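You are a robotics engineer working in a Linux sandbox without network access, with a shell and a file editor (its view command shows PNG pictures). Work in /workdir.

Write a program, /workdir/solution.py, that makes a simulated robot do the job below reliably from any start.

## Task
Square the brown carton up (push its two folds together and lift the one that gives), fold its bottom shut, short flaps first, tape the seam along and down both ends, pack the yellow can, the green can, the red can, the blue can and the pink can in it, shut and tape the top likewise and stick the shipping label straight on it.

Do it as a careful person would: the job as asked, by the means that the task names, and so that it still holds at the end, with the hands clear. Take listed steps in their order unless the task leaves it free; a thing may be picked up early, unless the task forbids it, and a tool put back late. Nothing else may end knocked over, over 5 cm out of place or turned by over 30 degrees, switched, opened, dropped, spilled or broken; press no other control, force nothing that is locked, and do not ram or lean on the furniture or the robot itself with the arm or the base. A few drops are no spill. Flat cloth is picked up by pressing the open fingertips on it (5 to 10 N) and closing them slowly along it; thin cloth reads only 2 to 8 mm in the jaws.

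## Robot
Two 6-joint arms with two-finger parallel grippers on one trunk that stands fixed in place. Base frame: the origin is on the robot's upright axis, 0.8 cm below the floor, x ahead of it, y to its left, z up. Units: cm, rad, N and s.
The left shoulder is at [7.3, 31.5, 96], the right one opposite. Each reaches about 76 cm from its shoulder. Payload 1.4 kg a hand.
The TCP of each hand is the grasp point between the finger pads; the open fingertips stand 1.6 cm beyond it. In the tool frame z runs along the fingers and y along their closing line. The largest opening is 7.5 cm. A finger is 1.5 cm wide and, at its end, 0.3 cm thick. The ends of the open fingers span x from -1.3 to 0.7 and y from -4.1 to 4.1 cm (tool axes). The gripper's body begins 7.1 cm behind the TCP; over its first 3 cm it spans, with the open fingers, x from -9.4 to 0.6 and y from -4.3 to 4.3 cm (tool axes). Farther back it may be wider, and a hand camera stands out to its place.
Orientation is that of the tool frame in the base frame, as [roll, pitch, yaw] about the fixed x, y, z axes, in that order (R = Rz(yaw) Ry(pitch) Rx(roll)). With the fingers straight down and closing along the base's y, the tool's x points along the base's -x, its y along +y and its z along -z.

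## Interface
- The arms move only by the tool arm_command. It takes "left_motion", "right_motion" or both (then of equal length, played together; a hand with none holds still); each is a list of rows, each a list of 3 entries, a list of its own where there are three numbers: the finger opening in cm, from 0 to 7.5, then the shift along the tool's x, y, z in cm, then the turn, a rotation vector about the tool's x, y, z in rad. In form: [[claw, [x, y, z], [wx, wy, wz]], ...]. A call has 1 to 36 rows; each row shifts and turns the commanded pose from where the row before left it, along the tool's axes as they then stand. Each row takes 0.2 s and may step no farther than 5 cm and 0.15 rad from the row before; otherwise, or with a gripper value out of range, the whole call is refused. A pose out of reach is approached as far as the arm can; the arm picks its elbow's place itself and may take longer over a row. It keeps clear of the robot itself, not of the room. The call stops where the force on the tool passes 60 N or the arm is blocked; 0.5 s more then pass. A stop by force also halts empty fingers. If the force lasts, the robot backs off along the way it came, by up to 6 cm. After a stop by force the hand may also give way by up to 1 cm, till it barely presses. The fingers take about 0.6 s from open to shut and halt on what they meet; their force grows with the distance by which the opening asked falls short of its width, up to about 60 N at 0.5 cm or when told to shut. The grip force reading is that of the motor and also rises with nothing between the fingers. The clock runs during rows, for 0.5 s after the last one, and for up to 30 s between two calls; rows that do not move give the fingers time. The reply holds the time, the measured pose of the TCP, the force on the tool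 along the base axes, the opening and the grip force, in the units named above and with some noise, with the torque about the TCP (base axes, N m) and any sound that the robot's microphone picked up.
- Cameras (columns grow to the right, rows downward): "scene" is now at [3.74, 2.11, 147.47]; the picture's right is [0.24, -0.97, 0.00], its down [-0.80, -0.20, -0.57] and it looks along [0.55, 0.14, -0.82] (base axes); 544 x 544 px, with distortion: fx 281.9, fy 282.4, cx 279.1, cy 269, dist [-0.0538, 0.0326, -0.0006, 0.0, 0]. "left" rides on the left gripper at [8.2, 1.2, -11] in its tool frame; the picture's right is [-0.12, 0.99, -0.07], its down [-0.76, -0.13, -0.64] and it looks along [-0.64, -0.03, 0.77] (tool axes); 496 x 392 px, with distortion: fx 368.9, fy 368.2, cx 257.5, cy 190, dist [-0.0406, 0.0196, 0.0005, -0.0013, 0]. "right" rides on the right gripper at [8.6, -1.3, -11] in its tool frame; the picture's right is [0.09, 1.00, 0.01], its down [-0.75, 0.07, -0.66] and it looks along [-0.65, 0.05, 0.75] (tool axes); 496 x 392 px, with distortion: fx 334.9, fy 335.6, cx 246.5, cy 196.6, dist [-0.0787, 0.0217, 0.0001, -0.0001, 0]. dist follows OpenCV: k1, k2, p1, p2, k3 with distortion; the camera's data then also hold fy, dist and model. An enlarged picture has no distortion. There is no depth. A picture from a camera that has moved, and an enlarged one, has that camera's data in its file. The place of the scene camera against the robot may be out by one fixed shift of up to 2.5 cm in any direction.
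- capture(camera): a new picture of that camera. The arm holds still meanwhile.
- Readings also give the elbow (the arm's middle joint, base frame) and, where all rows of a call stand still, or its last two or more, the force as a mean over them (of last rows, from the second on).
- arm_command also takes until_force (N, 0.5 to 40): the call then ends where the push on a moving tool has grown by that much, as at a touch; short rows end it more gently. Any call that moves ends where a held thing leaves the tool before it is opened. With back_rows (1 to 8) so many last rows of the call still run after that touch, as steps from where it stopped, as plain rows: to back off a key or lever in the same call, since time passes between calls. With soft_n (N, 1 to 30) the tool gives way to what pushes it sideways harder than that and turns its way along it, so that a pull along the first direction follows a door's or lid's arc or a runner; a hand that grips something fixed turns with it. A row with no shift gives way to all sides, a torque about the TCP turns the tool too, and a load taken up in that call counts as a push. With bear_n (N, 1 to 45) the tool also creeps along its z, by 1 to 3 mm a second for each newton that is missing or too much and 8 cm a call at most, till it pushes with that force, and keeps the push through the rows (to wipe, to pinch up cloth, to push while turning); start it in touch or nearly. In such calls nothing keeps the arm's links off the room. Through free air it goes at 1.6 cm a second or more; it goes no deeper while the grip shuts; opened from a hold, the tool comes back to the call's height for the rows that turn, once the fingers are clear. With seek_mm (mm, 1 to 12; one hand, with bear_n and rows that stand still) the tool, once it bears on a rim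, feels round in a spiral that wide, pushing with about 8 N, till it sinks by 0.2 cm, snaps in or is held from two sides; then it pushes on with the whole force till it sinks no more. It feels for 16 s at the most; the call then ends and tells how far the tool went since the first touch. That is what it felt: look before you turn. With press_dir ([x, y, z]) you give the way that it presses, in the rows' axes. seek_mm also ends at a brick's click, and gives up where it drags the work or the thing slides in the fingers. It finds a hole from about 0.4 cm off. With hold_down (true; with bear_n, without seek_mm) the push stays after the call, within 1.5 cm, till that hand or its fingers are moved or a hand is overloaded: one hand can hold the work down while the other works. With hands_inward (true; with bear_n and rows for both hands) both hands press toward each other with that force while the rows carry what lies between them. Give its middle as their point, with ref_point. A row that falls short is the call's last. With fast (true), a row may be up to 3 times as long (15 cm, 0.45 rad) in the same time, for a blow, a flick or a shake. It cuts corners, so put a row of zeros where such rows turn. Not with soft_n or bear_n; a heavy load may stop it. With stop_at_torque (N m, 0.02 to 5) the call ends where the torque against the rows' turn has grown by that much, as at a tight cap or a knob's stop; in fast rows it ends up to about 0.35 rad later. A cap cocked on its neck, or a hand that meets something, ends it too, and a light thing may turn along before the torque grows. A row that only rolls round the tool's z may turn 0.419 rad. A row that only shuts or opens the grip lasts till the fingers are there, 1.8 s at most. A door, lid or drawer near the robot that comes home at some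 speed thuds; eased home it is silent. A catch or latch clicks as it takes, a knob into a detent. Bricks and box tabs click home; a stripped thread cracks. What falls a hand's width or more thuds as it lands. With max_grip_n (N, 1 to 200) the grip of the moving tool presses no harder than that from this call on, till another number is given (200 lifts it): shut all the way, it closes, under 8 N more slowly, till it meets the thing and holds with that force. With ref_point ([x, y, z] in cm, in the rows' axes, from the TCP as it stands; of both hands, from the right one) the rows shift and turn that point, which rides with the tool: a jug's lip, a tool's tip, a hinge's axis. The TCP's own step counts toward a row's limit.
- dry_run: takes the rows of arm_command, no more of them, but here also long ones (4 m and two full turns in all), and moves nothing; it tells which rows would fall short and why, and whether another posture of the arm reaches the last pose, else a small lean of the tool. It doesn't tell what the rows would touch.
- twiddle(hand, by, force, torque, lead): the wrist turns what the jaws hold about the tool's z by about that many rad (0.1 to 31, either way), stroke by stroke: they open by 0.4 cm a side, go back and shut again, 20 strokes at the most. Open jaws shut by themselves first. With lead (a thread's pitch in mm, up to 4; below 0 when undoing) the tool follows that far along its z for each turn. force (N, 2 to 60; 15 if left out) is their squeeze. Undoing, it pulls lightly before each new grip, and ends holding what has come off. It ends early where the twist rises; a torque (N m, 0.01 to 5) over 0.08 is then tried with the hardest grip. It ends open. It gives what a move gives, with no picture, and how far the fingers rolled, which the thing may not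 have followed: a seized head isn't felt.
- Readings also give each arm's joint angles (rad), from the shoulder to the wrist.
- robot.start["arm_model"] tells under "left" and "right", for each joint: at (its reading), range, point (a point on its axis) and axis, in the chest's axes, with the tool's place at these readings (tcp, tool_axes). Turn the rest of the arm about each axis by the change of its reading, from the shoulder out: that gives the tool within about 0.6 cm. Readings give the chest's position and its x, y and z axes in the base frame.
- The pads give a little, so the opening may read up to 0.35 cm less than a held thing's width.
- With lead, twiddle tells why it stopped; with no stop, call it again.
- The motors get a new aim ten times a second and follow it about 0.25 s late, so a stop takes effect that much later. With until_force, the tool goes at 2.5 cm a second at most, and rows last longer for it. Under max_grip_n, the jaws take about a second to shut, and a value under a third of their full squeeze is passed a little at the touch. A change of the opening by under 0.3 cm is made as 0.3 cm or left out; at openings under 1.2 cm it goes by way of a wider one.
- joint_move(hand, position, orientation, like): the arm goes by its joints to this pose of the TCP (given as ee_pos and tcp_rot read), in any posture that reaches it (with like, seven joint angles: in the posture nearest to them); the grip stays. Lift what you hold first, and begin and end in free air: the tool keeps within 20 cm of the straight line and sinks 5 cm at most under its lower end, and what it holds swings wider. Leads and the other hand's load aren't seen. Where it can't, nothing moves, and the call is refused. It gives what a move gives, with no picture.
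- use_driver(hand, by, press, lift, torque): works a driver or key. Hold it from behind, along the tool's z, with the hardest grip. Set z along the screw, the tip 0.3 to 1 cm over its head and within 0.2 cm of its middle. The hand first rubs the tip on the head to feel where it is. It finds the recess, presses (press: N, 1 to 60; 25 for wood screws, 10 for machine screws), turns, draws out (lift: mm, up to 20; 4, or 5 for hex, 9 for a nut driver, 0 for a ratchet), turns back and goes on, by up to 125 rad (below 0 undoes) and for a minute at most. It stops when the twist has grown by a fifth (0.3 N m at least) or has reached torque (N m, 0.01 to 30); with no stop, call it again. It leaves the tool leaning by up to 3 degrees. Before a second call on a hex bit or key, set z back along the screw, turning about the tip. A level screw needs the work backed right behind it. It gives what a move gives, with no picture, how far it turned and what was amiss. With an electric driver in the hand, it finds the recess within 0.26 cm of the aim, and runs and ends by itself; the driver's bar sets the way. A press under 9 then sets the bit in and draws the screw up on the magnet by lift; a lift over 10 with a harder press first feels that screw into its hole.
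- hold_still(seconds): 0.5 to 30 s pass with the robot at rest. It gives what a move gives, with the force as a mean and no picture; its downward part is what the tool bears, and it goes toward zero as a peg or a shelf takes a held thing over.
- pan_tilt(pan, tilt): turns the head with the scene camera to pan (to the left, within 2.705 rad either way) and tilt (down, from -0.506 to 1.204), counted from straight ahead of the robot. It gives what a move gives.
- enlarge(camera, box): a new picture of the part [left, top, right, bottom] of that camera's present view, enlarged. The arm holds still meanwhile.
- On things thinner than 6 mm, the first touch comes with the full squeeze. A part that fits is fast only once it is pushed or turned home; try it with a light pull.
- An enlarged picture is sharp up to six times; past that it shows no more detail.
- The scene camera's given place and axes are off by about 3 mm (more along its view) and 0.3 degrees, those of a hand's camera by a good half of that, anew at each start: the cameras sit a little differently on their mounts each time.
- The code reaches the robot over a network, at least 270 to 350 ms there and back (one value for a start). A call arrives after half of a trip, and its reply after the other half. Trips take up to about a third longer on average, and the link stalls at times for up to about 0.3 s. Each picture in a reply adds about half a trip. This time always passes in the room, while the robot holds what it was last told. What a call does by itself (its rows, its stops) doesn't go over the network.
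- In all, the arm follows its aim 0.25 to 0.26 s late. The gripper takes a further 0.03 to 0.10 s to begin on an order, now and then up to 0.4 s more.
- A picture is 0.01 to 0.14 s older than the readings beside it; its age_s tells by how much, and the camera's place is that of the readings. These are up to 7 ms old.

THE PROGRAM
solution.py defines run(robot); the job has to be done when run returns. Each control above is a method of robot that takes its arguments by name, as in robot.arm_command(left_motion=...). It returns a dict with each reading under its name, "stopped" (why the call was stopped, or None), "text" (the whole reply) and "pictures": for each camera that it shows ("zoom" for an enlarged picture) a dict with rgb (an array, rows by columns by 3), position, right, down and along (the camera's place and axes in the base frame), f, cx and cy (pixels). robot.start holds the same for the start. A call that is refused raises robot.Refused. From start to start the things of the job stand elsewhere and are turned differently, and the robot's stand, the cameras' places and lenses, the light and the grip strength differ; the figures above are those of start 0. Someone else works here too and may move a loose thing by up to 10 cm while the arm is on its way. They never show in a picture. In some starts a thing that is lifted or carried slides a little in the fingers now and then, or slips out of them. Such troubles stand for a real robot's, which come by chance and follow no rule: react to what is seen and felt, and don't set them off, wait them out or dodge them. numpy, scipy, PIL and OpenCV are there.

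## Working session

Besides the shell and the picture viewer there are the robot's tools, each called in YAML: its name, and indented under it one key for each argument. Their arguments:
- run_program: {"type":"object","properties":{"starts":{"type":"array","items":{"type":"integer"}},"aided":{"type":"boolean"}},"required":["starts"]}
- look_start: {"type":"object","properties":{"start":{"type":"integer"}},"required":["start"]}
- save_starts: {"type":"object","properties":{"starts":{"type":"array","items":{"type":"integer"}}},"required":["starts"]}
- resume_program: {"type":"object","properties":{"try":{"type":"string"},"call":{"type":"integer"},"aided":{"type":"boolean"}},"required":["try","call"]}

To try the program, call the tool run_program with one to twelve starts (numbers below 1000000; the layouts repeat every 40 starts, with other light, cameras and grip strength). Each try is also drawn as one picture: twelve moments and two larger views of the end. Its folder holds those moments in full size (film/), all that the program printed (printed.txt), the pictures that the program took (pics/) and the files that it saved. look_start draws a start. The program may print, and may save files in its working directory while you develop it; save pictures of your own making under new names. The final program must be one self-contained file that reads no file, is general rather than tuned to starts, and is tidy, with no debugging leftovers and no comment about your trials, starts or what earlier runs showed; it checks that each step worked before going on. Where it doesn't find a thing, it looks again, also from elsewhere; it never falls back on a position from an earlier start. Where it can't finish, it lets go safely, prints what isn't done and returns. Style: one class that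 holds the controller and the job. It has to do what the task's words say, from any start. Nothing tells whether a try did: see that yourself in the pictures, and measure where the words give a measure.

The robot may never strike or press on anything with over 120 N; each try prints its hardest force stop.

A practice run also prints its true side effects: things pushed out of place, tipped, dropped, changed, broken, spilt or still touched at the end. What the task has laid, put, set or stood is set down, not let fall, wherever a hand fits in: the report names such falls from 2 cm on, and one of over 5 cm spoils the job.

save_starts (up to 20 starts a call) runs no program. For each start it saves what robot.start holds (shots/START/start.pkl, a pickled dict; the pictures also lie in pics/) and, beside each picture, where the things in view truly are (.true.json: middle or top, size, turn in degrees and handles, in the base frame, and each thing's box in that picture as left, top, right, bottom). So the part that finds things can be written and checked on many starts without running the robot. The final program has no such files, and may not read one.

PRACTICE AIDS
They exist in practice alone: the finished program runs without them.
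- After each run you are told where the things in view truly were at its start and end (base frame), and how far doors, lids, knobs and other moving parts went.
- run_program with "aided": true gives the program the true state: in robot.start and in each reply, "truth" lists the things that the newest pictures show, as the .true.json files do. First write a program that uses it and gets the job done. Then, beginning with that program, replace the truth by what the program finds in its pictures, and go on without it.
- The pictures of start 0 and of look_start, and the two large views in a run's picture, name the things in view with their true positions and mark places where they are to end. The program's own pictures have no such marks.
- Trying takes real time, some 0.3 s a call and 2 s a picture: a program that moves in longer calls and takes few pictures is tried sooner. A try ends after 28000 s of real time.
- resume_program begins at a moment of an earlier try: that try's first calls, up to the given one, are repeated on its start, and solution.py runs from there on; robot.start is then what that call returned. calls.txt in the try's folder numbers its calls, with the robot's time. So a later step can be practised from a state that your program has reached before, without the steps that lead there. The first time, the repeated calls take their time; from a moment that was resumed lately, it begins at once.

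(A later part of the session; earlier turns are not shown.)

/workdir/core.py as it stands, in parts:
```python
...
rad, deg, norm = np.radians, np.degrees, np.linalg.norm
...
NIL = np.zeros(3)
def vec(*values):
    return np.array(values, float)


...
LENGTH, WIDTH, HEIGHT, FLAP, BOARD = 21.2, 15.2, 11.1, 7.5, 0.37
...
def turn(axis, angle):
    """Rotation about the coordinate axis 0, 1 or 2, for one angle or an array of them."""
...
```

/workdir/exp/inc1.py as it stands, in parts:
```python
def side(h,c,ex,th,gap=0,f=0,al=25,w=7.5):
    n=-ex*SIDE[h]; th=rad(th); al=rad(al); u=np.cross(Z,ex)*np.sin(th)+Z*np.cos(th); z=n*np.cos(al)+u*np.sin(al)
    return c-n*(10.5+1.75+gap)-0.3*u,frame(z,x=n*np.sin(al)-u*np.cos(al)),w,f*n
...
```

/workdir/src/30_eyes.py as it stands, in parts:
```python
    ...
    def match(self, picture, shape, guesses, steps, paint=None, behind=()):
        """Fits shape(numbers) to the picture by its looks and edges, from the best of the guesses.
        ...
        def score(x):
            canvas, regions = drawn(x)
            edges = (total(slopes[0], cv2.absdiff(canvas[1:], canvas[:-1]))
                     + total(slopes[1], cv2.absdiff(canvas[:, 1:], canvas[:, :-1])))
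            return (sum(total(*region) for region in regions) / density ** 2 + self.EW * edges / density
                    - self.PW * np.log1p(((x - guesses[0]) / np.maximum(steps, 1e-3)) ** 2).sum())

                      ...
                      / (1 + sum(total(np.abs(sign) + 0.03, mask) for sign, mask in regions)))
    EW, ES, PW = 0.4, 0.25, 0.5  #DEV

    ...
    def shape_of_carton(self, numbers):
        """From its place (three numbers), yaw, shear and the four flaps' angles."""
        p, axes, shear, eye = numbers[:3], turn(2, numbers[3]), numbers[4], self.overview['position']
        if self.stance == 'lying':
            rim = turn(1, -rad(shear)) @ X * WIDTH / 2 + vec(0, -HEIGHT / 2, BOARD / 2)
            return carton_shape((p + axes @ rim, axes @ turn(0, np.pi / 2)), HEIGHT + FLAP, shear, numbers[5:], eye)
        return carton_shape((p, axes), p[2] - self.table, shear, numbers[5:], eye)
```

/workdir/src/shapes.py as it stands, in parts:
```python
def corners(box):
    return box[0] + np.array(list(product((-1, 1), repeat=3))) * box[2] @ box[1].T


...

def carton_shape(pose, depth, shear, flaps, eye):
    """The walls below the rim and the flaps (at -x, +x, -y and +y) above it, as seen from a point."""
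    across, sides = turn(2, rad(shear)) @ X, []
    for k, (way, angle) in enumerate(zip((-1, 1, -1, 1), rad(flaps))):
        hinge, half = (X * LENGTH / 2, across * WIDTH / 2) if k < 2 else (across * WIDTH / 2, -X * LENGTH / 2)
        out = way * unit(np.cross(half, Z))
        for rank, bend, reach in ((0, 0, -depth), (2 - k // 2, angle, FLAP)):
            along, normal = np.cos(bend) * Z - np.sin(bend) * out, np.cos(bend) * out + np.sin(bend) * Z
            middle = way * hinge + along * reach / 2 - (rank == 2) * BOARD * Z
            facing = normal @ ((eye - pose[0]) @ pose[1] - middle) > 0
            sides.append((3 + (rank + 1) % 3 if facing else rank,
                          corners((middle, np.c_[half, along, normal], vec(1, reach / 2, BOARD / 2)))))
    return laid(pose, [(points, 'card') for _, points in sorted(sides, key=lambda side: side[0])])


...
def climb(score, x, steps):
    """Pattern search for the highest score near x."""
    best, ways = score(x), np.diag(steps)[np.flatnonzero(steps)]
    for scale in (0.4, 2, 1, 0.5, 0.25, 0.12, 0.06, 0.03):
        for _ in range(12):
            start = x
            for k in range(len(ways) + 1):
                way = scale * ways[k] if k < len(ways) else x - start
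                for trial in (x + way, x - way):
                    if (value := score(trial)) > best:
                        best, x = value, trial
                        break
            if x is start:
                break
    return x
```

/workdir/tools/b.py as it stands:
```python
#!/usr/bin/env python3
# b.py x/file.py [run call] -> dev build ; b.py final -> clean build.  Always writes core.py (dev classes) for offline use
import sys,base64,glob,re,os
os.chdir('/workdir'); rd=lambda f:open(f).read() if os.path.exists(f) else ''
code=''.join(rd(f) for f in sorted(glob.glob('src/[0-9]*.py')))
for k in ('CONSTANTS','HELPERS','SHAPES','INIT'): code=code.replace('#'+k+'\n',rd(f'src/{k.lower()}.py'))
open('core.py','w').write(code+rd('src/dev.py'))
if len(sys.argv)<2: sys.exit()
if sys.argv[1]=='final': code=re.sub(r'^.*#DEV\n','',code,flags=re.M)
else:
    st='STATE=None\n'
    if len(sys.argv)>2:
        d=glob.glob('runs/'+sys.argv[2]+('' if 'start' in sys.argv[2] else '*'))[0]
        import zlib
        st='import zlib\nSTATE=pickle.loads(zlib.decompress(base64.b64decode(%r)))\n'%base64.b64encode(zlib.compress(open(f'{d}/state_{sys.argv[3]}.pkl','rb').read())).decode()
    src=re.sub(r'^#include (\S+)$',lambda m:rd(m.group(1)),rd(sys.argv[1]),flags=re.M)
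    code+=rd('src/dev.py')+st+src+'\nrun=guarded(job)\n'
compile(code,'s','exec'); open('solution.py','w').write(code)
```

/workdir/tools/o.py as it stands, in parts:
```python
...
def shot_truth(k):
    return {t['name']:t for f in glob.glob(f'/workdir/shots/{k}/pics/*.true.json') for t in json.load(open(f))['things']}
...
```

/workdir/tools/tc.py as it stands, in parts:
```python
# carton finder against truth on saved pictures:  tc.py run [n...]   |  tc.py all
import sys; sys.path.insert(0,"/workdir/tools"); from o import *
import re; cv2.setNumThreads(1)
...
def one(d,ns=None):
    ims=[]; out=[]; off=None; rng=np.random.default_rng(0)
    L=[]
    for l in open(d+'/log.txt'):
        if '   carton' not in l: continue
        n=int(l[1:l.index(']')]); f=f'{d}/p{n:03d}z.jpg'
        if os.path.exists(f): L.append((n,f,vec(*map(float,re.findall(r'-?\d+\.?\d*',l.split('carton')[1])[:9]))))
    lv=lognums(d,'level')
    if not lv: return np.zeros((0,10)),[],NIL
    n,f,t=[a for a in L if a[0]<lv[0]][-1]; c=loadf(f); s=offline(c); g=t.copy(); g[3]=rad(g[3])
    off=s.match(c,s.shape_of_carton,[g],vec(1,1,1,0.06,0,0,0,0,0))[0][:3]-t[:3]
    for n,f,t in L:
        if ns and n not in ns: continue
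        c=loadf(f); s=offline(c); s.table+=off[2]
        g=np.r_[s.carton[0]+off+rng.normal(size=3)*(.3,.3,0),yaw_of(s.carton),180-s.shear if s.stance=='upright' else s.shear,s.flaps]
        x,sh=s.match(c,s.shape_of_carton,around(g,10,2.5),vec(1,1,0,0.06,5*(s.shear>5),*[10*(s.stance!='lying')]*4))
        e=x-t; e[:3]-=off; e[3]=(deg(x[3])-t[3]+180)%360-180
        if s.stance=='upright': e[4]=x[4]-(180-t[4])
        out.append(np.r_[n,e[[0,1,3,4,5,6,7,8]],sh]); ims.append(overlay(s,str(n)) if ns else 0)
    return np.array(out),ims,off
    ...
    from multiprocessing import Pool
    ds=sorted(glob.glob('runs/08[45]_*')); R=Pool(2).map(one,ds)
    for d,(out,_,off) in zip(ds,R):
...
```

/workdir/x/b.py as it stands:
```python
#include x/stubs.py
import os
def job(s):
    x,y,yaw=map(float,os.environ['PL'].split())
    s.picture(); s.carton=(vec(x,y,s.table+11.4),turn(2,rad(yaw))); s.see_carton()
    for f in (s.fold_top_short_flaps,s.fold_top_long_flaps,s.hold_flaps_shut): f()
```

View /tmp/m.jpg

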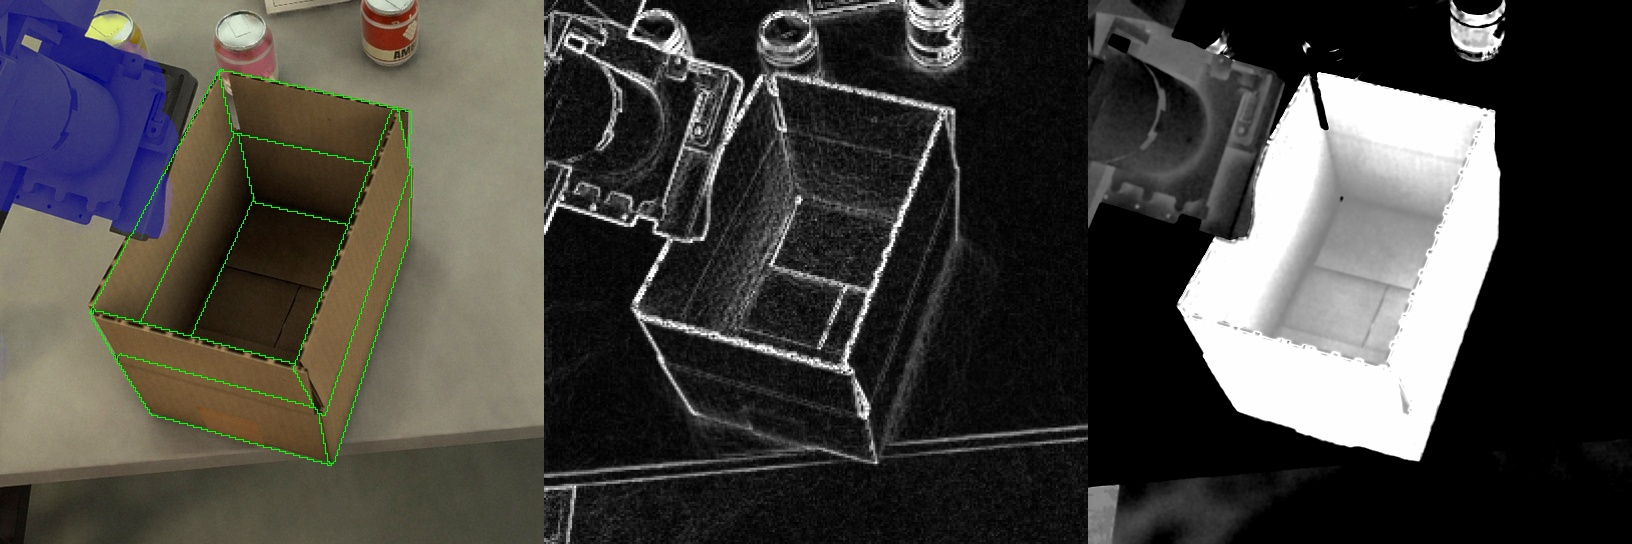

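```bash
cd /workdir && python3 - <<'E'
import sys; sys.path.insert(0,'/workdir/tools'); from ed import *
sub('shapes.py',"for scale in (0.4, 2,","for scale in (0.4, 8, 4, 2,",
"""    across, sides = turn(2, rad(shear)) @ X, []
""","""    across = turn(2, rad(shear)) @ X
    sides = [(-1, corners((-depth * Z, np.c_[X, across, Z], vec(LENGTH, WIDTH, 0) / 2)))]
""")
E
python3 tools/b.py; python3 tools/tc.py all | cut -c1-330 | grep '|$\||.*|\|^[0-9]* mean\|^sd\|^95'; for e in "EW=0.8" "PW=1" "ES=0.15"; do echo $e; env $e Q=1 python3 tools/tc.py all | tail -2; done
```

```text
084_start41 [ 0.64 -0.09 -0.36] med [ 0.15 -0.01]: 173 -0.4 -0.5 2 -2 -10 75 21 -18 0.94 | 176 1.5 0.6 2 4 109 96 29 -47 0.96 | 179 1.4 0.1 2 -1 99 97 31 -50 0.96 | 182 1.2 -0.5 1 2 -26 96 -3 -49 0.94 | 
084_start43 [ 0.77 -0.   -0.16] med [ 0.23 -0.04]: 146 -0.2 -0.0 -1 2 69 65 30 -15 0.96 | 149 0.9 -0.1 0 -1 93 99 1 -47 0.96 | 152 1.0 -0.1 1 -2 95 97 2 -48 0.96 | 155 1.0 0.5 1 2 92 94 0 -50 0.96 | 
084_start46 [-0.43  0.12 -0.53] med [ 0.1  -0.01]: 205 -0.0 -0.0 0 0 -20 0 1 -8 0.94 | 246 0.1 0.1 0 1 -2 0 41 9 0.97 | 325 0.1 -0.0 0 0 -3 47 -2 -1 0.85 | 360 0.1 -0.0 0 -1 38 0 -4 0 0.67 | 364 0.5 -0.1 0 -5 137 18 -1 -1 0.55 | 369 6.9 -0.1 -1 -9 -12 55 -5 1 0.49 | 373 7.3 0.8 0 3 159 88 -4 -2 0.55 | 
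084_start48 [ 0.27  0.16 -0.21] med [-0.11 -0.09]: 166 -0.5 -0.1 0 -1 -2 68 22 -12 0.95 | 169 -0.5 -0.1 1 0 97 99 12 -49 0.96 | 172 -0.7 -0.1 0 0 95 97 19 -51 0.96 | 175 -1.0 0.1 1 1 100 97 24 -57 0.96 | 
084_start60 [ 0.76 -0.1  -0.3 ] med [-0.   -0.17]: 162 -1.0 -0.4 0 0 -1 68 28 -17 0.94 | 165 -1.4 -0.1 0 1 115 113 26 -49 0.96 | 168 -1.7 0.2 0 3 102 94 31 -51 0.96 | 171 -2.2 0.6 0 6 91 94 28 -50 0.95 | 
085_start41 [ 0.71 -0.06 -0.61] med [0.05 0.03]: 128 0.3 -0.9 1 6 0 0 0 0 0.95 | 131 0.9 0.1 1 1 0 0 0 0 0.96 | 137 -1.1 -0.0 1 -6 0 0 0 0 0.92 | 
085_start43 [ 0.96  0.12 -0.59] med [ 0.05 -0.03]: 177 0.0 0.0 1 -3 -1 18 -6 1 0.91 | 240 -0.1 -0.0 0 0 0 -1 37 -5 0.96 | 249 0.3 -2.6 -1 -3 -5 -1 -2 0 0.92 | 378 0.0 -0.2 -1 -2 -1 1 1 -1 0.69 | 383 -0.1 0.1 -3 2 -2 -3 0 2 0.60 | 395 -0.0 -0.1 0 0 5 75 158 -1 0.92 | 400 -0.0 -0.0 0 0 5 -6 -3 214 0.89 | 412 0.1 -7.4 0 8 -8 39 175
085_start46 [-0.4   0.16 -0.8 ] med [ 0.06 -0.14]: 118 0.2 -0.9 1 8 0 0 0 0 0.96 | 174 0.0 -0.3 0 -1 1 1 0 -86 0.91 | 188 0.8 -1.0 -10 1 18 -6 220 17 0.87 | 193 2.1 -1.3 3 -14 -172 -74 -43 16 0.87 | 
085_start49 [-0.52  0.18 -0.5 ] med [ 0.11 -0.06]: 157 0.2 -0.1 0 0 -1 35 -2 -2 0.93 | 174 0.0 -0.1 1 -1 72 -2 0 -3 0.95 | 177 0.1 -0.1 0 0 70 91 0 -3 0.95 | 180 0.1 -0.1 0 0 49 -3 0 -3 0.96 | 
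085_start51 [ 0.4   0.   -0.16] med [0.04 0.08]: 174 0.2 0.1 0 1 11 13 -1 -1 0.96 | 199 -0.0 -0.1 0 0 -21 -4 1 -3 0.96 | 208 -0.0 0.2 0 -1 -2 0 87 -4 0.93 | 248 -0.0 0.1 1 -1 0 3 41 10 0.96 | 374 -0.2 0.2 0 1 16 -2 -1 1 0.68 | 378 -2.0 0.3 0 -16 56 -17 -2 -4 0.68 | 387 -0.5 0.1 1 4 -4 -4 -2 -1 0.63 | 396 0.0 0.0 1 2 56 -3 41 0 0
085_start54 [ 1.69  0.03 -0.39] med [ 0.04 -0.13]: 158 0.2 -0.2 0 0 0 25 -3 -1 0.93 | 195 -0.3 -0.9 -3 3 -2 -4 188 -3 0.93 | 200 0.9 0.4 0 -2 -10 -8 -11 -3 0.92 | 
085_start55 [ 0.64  0.25 -0.36] med [ 0.03 -0.05]: 165 0.1 -0.1 -1 1 15 8 -1 -2 0.96 | 199 0.0 -0.1 0 -1 0 0 86 -2 0.94 | 238 0.0 -0.0 0 -1 0 2 41 -4 0.96 | 247 0.1 0.0 0 -2 36 0 -4 1 0.95 | 373 -0.3 -0.4 1 0 16 -1 2 -2 0.67 | 377 -0.2 -0.2 0 4 -4 -3 1 -1 0.67 | 382 -0.3 -0.1 -3 4 -14 -5 1 1 0.62 | 394 -0.1 0.1 1 -1 -1 47 5 1 0.
350 mean [ 0.09 -0.09  0.17  0.05  4.07  5.07  3.09 -1.56] 
sd [ 0.63  0.46  0.83  1.98 24.28 21.75 22.08 16.36] 
95 [ 0.85  0.42  1.38  3.33 56.35 67.98 27.33 17.12]
EW=0.8
sd [ 0.67  0.5   1.27  2.02 32.84 27.06 21.74 16.7 ] 
95 [ 0.89  0.48  1.66  4.09 43.25 64.24 21.83 13.38]
PW=1
sd [ 0.64  0.43  0.98  1.87 23.3  20.39 16.92 16.09] 
95 [ 0.77  0.41  1.45  3.11 32.1  59.54 13.36 12.69]
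ES=0.15
sd [ 0.62  0.43  1.26  2.51 28.95 25.13 19.92 21.34] 
95 [ 0.79  0.5   1.78  4.26 50.86 68.1  24.44 21.02]
```

```bash
cd /workdir && python3 - <<'E'
import sys; sys.path.insert(0,'/workdir/tools'); from ed import *
sub('shapes.py',"for scale in (0.4, 8, 4, 2, 1,","for scale in (0.4, 1,",
"""    sides = [(-1, corners((-depth * Z, np.c_[X, across, Z], vec(LENGTH, WIDTH, 0) / 2)))]
""","""    floor = corners((NIL, np.c_[X, across, Z], vec(LENGTH, WIDTH, 0) / 2))
    sides = [(0.5, floor - 2 * Z, None) if filled else (-1, floor - depth * Z, 'card')]
""","flaps, eye):","flaps, eye, filled=False):","vec(1, reach / 2, BOARD / 2)))))","vec(1, reach / 2, BOARD / 2))), 'card'))",
"[(points, 'card') for _, points in sorted(","[side[1:] for side in sorted(")
sub('30_eyes.py',"self.PW * np.log1p(((x - guesses[0]) / np.maximum(steps, 1e-3)) ** 2).sum())","self.PW * (abs(x - guesses[0]) / (steps + 1e-9)).sum())","0.4, 0.25, 0.5","0.4, 0.25, 1",
"shear, numbers[5:], eye)\n        return carton_shape((p, axes), p[2] - self.table, shear, numbers[5:], eye)","shear, numbers[5:], eye)\n        return carton_shape((p, axes), p[2] - self.table, shear, numbers[5:], eye, 'red' not in self.obstacles)")
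sub('tools/tc.py',"        x,sh=s.match(","        if 'MOVE' in os.environ: a=rng.uniform(0,7); g[:4]+=vec(np.cos(a),np.sin(a),0,0)*rng.uniform(3,10)+vec(0,0,0,rng.uniform(-.3,.3))\n        x,sh=s.match(",
"ds=sorted(glob.glob('runs/08[45]_*'))","ds=sorted(glob.glob('runs/085_*'))+['runs/084_start46']","5*(s.shear>5)","(2 if s.flaps.any() or s.stance=='upright' else 5)*(s.shear>5)")
E
python3 tools/b.py; python3 tools/tc.py all | cut -c1-430 | grep '|$\||.*|\|^[0-9]* mean\|^sd\|^95'; for e in "EW=0.8" "MOVE=1"; do echo $e; env $e Q=1 python3 tools/tc.py all | tail -2; done
```

```text
085_start41 [ 0.71 -0.06 -0.61] med [ 0.05 -0.01]: 128 0.3 -0.9 1 6 0 0 0 0 0.95 | 131 0.9 -0.0 1 1 0 0 0 0 0.96 | 137 -1.1 -0.0 1 -6 0 0 0 0 0.92 | 
085_start43 [ 0.96  0.12 -0.59] med [ 0.06 -0.07]: 177 0.1 -0.0 0 -1 -3 12 -2 2 0.91 | 249 0.1 -2.6 0 -4 -4 -2 -1 -1 0.91 | 306 -0.1 0.0 0 -2 44 -2 -2 0 0.93 | 314 0.1 -0.0 0 0 43 -1 -2 0 0.91 | 395 0.1 -0.1 0 1 5 9 94 -1 0.93 | 400 0.1 -0.0 0 0 0 22 -3 0 0.95 | 412 -0.1 -6.5 -6 10 -8 38 184 90 0.83 | 
085_start46 [-0.4   0.16 -0.8 ] med [ 0.04 -0.14]: 118 0.2 -0.9 1 9 0 0 0 0 0.96 | 168 0.1 -0.2 1 -1 11 13 0 -3 0.95 | 188 -0.1 -1.6 -10 4 0 10 98 12 0.87 | 193 1.3 -2.4 3 1 -26 -8 -30 95 0.91 | 
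085_start49 [-0.46  0.19 -0.62] med [ 0.09 -0.08]: 171 0.1 -0.3 1 -1 13 -1 -2 -3 0.95 | 174 0.1 -0.1 0 0 30 43 0 -3 0.95 | 177 0.1 -0.1 0 0 29 43 0 -4 0.95 | 180 0.1 -0.1 0 0 19 2 0 -3 0.96 | 
085_start51 [ 0.4   0.   -0.16] med [0.04 0.06]: 174 0.1 0.1 0 1 15 0 -1 -1 0.96 | 314 0.0 0.1 1 -1 41 0 -1 0 0.94 | 329 0.1 0.0 0 -1 38 0 -1 0 0.91 | 374 -0.2 0.2 0 -1 13 0 -1 1 0.87 | 378 -2.6 -0.1 1 0 72 -9 4 -5 0.81 | 396 0.0 0.0 1 1 0 15 86 0 0.80 | 
085_start54 [ 1.72  0.   -0.45] med [ 0.05 -0.08]: 168 -0.0 0.5 -1 6 4 -2 0 -1 0.93 | 195 -0.5 -1.3 -2 2 -4 -5 115 -8 0.93 | 200 0.9 0.4 1 -2 -14 -8 -9 -1 0.93 | 
085_start55 [ 0.64  0.22 -0.3 ] med [ 0.01 -0.05]: 305 -0.0 0.0 1 -1 33 0 -2 1 0.94 | 394 0.0 -0.0 0 0 1 16 3 0 0.95 | 492 0.1 -0.1 0 0 29 -28 88 1 0.92 | 
084_start46 [-0.43  0.12 -0.53] med [ 0.04 -0.01]: 310 0.1 0.0 0 0 39 -1 -2 -1 0.94 | 364 -4.2 0.0 0 1 159 -10 5 -3 0.83 | 369 -0.2 -0.0 0 0 1 63 2 -1 0.84 | 373 -0.7 0.4 -2 3 130 91 1 -5 0.67 | 
264 mean [ 0.02 -0.11  0.1   0.17  2.14  0.79  1.68 -0.06] 
sd [ 0.36  0.49  1.    1.56 15.2   8.86 17.64  8.35] 
95 [ 0.34  0.41  1.38  2.92 18.37  8.95  5.39  4.9 ]
EW=0.8
sd [ 0.6   0.54  0.85  1.59 14.22  9.16 16.48  8.36] 
95 [ 0.39  0.43  1.38  2.8  20.54 10.18  6.61  4.6 ]
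MOVE=1
sd [ 0.63  0.51  2.47  2.81 16.77  8.25 13.87  8.6 ] 
95 [ 0.74  0.96  4.03  6.35 32.98  9.    8.21  5.24]
```

```bash
cd /workdir && rm -f /tmp/m.jpg; python3 tools/tc.py 085_start41:128,137 085_start43:249 085_start49:174 085_start51:378 085_start54:168 085_start55:305,382
```

```text
128 0.4 -0.9 1 6 0 0 0 0 0.95 | 137 -1.0 -0.5 1 -6 0 0 0 0 0.92 | 249 -0.1 -2.6 0 -5 -3 -3 -1 -1 0.91 | 174 0.1 -0.1 0 0 29 43 0 -3 0.95 | 378 -2.8 -0.1 1 0 67 -9 4 -6 0.81 | 168 -0.0 0.1 -2 3 2 -1 1 -2 0.94 | 305 0.0 -0.0 1 -1 31 1 -2 0 0.94 | 382 0.0 -0.0 -3 2 0 -3 1 2 0.75 | 
```

View /tmp/m.jpg

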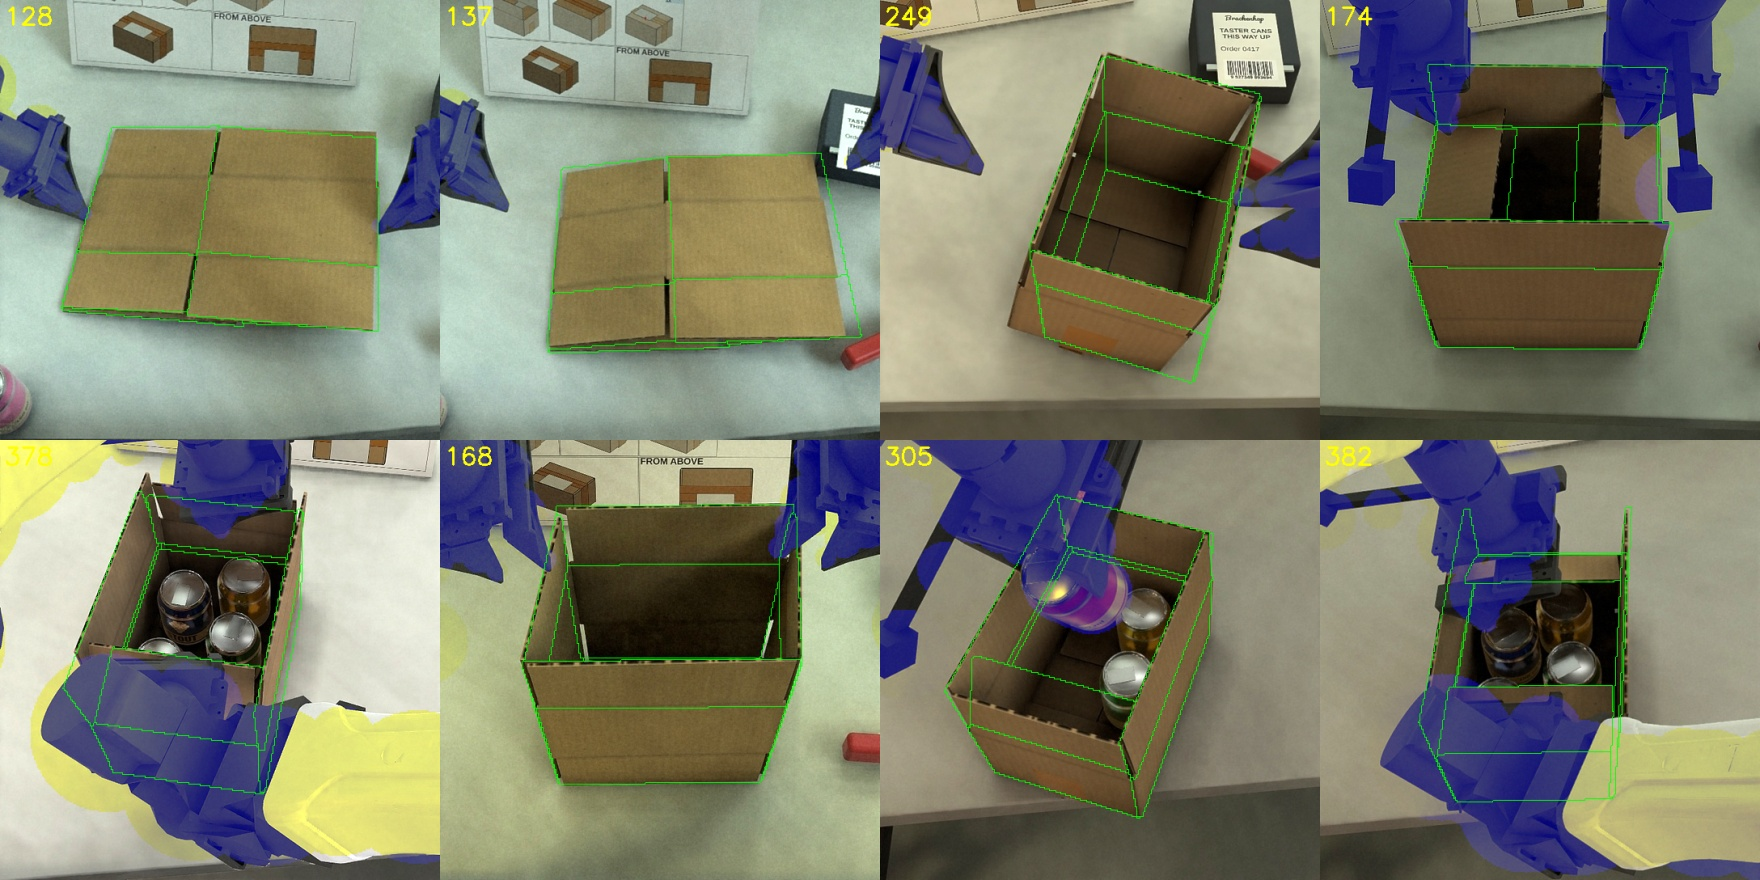

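```bash
cd /workdir && python3 - <<'E'
import sys; sys.path.insert(0,"/workdir/tools"); from o import *
Ts=[shot_truth(k) for k in range(40)]
for n in ('brown carton inside','brown carton','red tape gun','shipping label','label feeder'):
    v=[T[n] for T in Ts if n in T]; P=np.array([t.get('centre',t.get('top')) for t in v])
    print(n,len(v),'yaw',sorted(int(t['yaw']) for t in v)[::3],max(t['yaw'] for t in v),P.min(0),P.max(0),'size',np.min([t['size'] for t in v],0),np.max([t['size'] for t in v],0))
P=np.array([t['centre'] for T in Ts for n,t in T.items() if n.endswith(' can')]); print(P.min(0),P.max(0),{t['tilt'] for T in Ts for n,t in T.items() if n.endswith(' can')})
print({n for T in Ts for n in T if 'carton' not in n and ' can' not in n})
print(np.array([(vec(*T['label feeder']['centre'])-T['shipping label']['centre'])@turn(2,rad(T['shipping label']['yaw']+90)) for T in Ts if 'label feeder' in T and 'shipping label' in T]).std(0))
E
```

```text
brown carton inside 40 yaw [-131, -108, -102, -97, -96, -94, -89, -87, -84, -75, -74, -67, -66, -36] -36.0 [ 26.5 -16.1  80.9] [47.7 22.  82.8] size [19.8 13.8] [19.8 13.8]
brown carton 36 yaw [-111, -106, -99, -96, -94, -89, -87, -80, -75, -74, -67, -66] -36.0 [31.3 -7.  73.2] [49.9 21.6 75.1] size [21.  11.1  0.4] [21.  11.1  0.4]
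red tape gun 20 yaw [-121, -102, -94, -88, -87, -80, -64] -20.0 [ 24.7 -48.6  76. ] [ 51.1 -24.7  77.7] size [30.7 12.5  5.8] [30.7 12.5  5.8]
shipping label 31 yaw [-131, -124, -110, -102, -96, -92, -87, -83, -74, -68, -62] -62.0 [ 10.2 -61.4  80.5] [ 67.  -17.   82.4] size [ 7.6 11.4  0. ] [ 7.6 11.4  0. ]
label feeder 12 yaw [-124, -102, -91, -66] -62.0 [ 47.6 -53.7  76.8] [ 68.3 -16.6  78.6] size [12.  11.8  7.5] [12.  11.8  7.5]
[ 21.4 -27.7  77.2] [77.4 58.  79.2] {0}
{'leaflet', 'shipping label', 'label feeder', 'red tape gun'}
[0.04 0.04 0.05]
```

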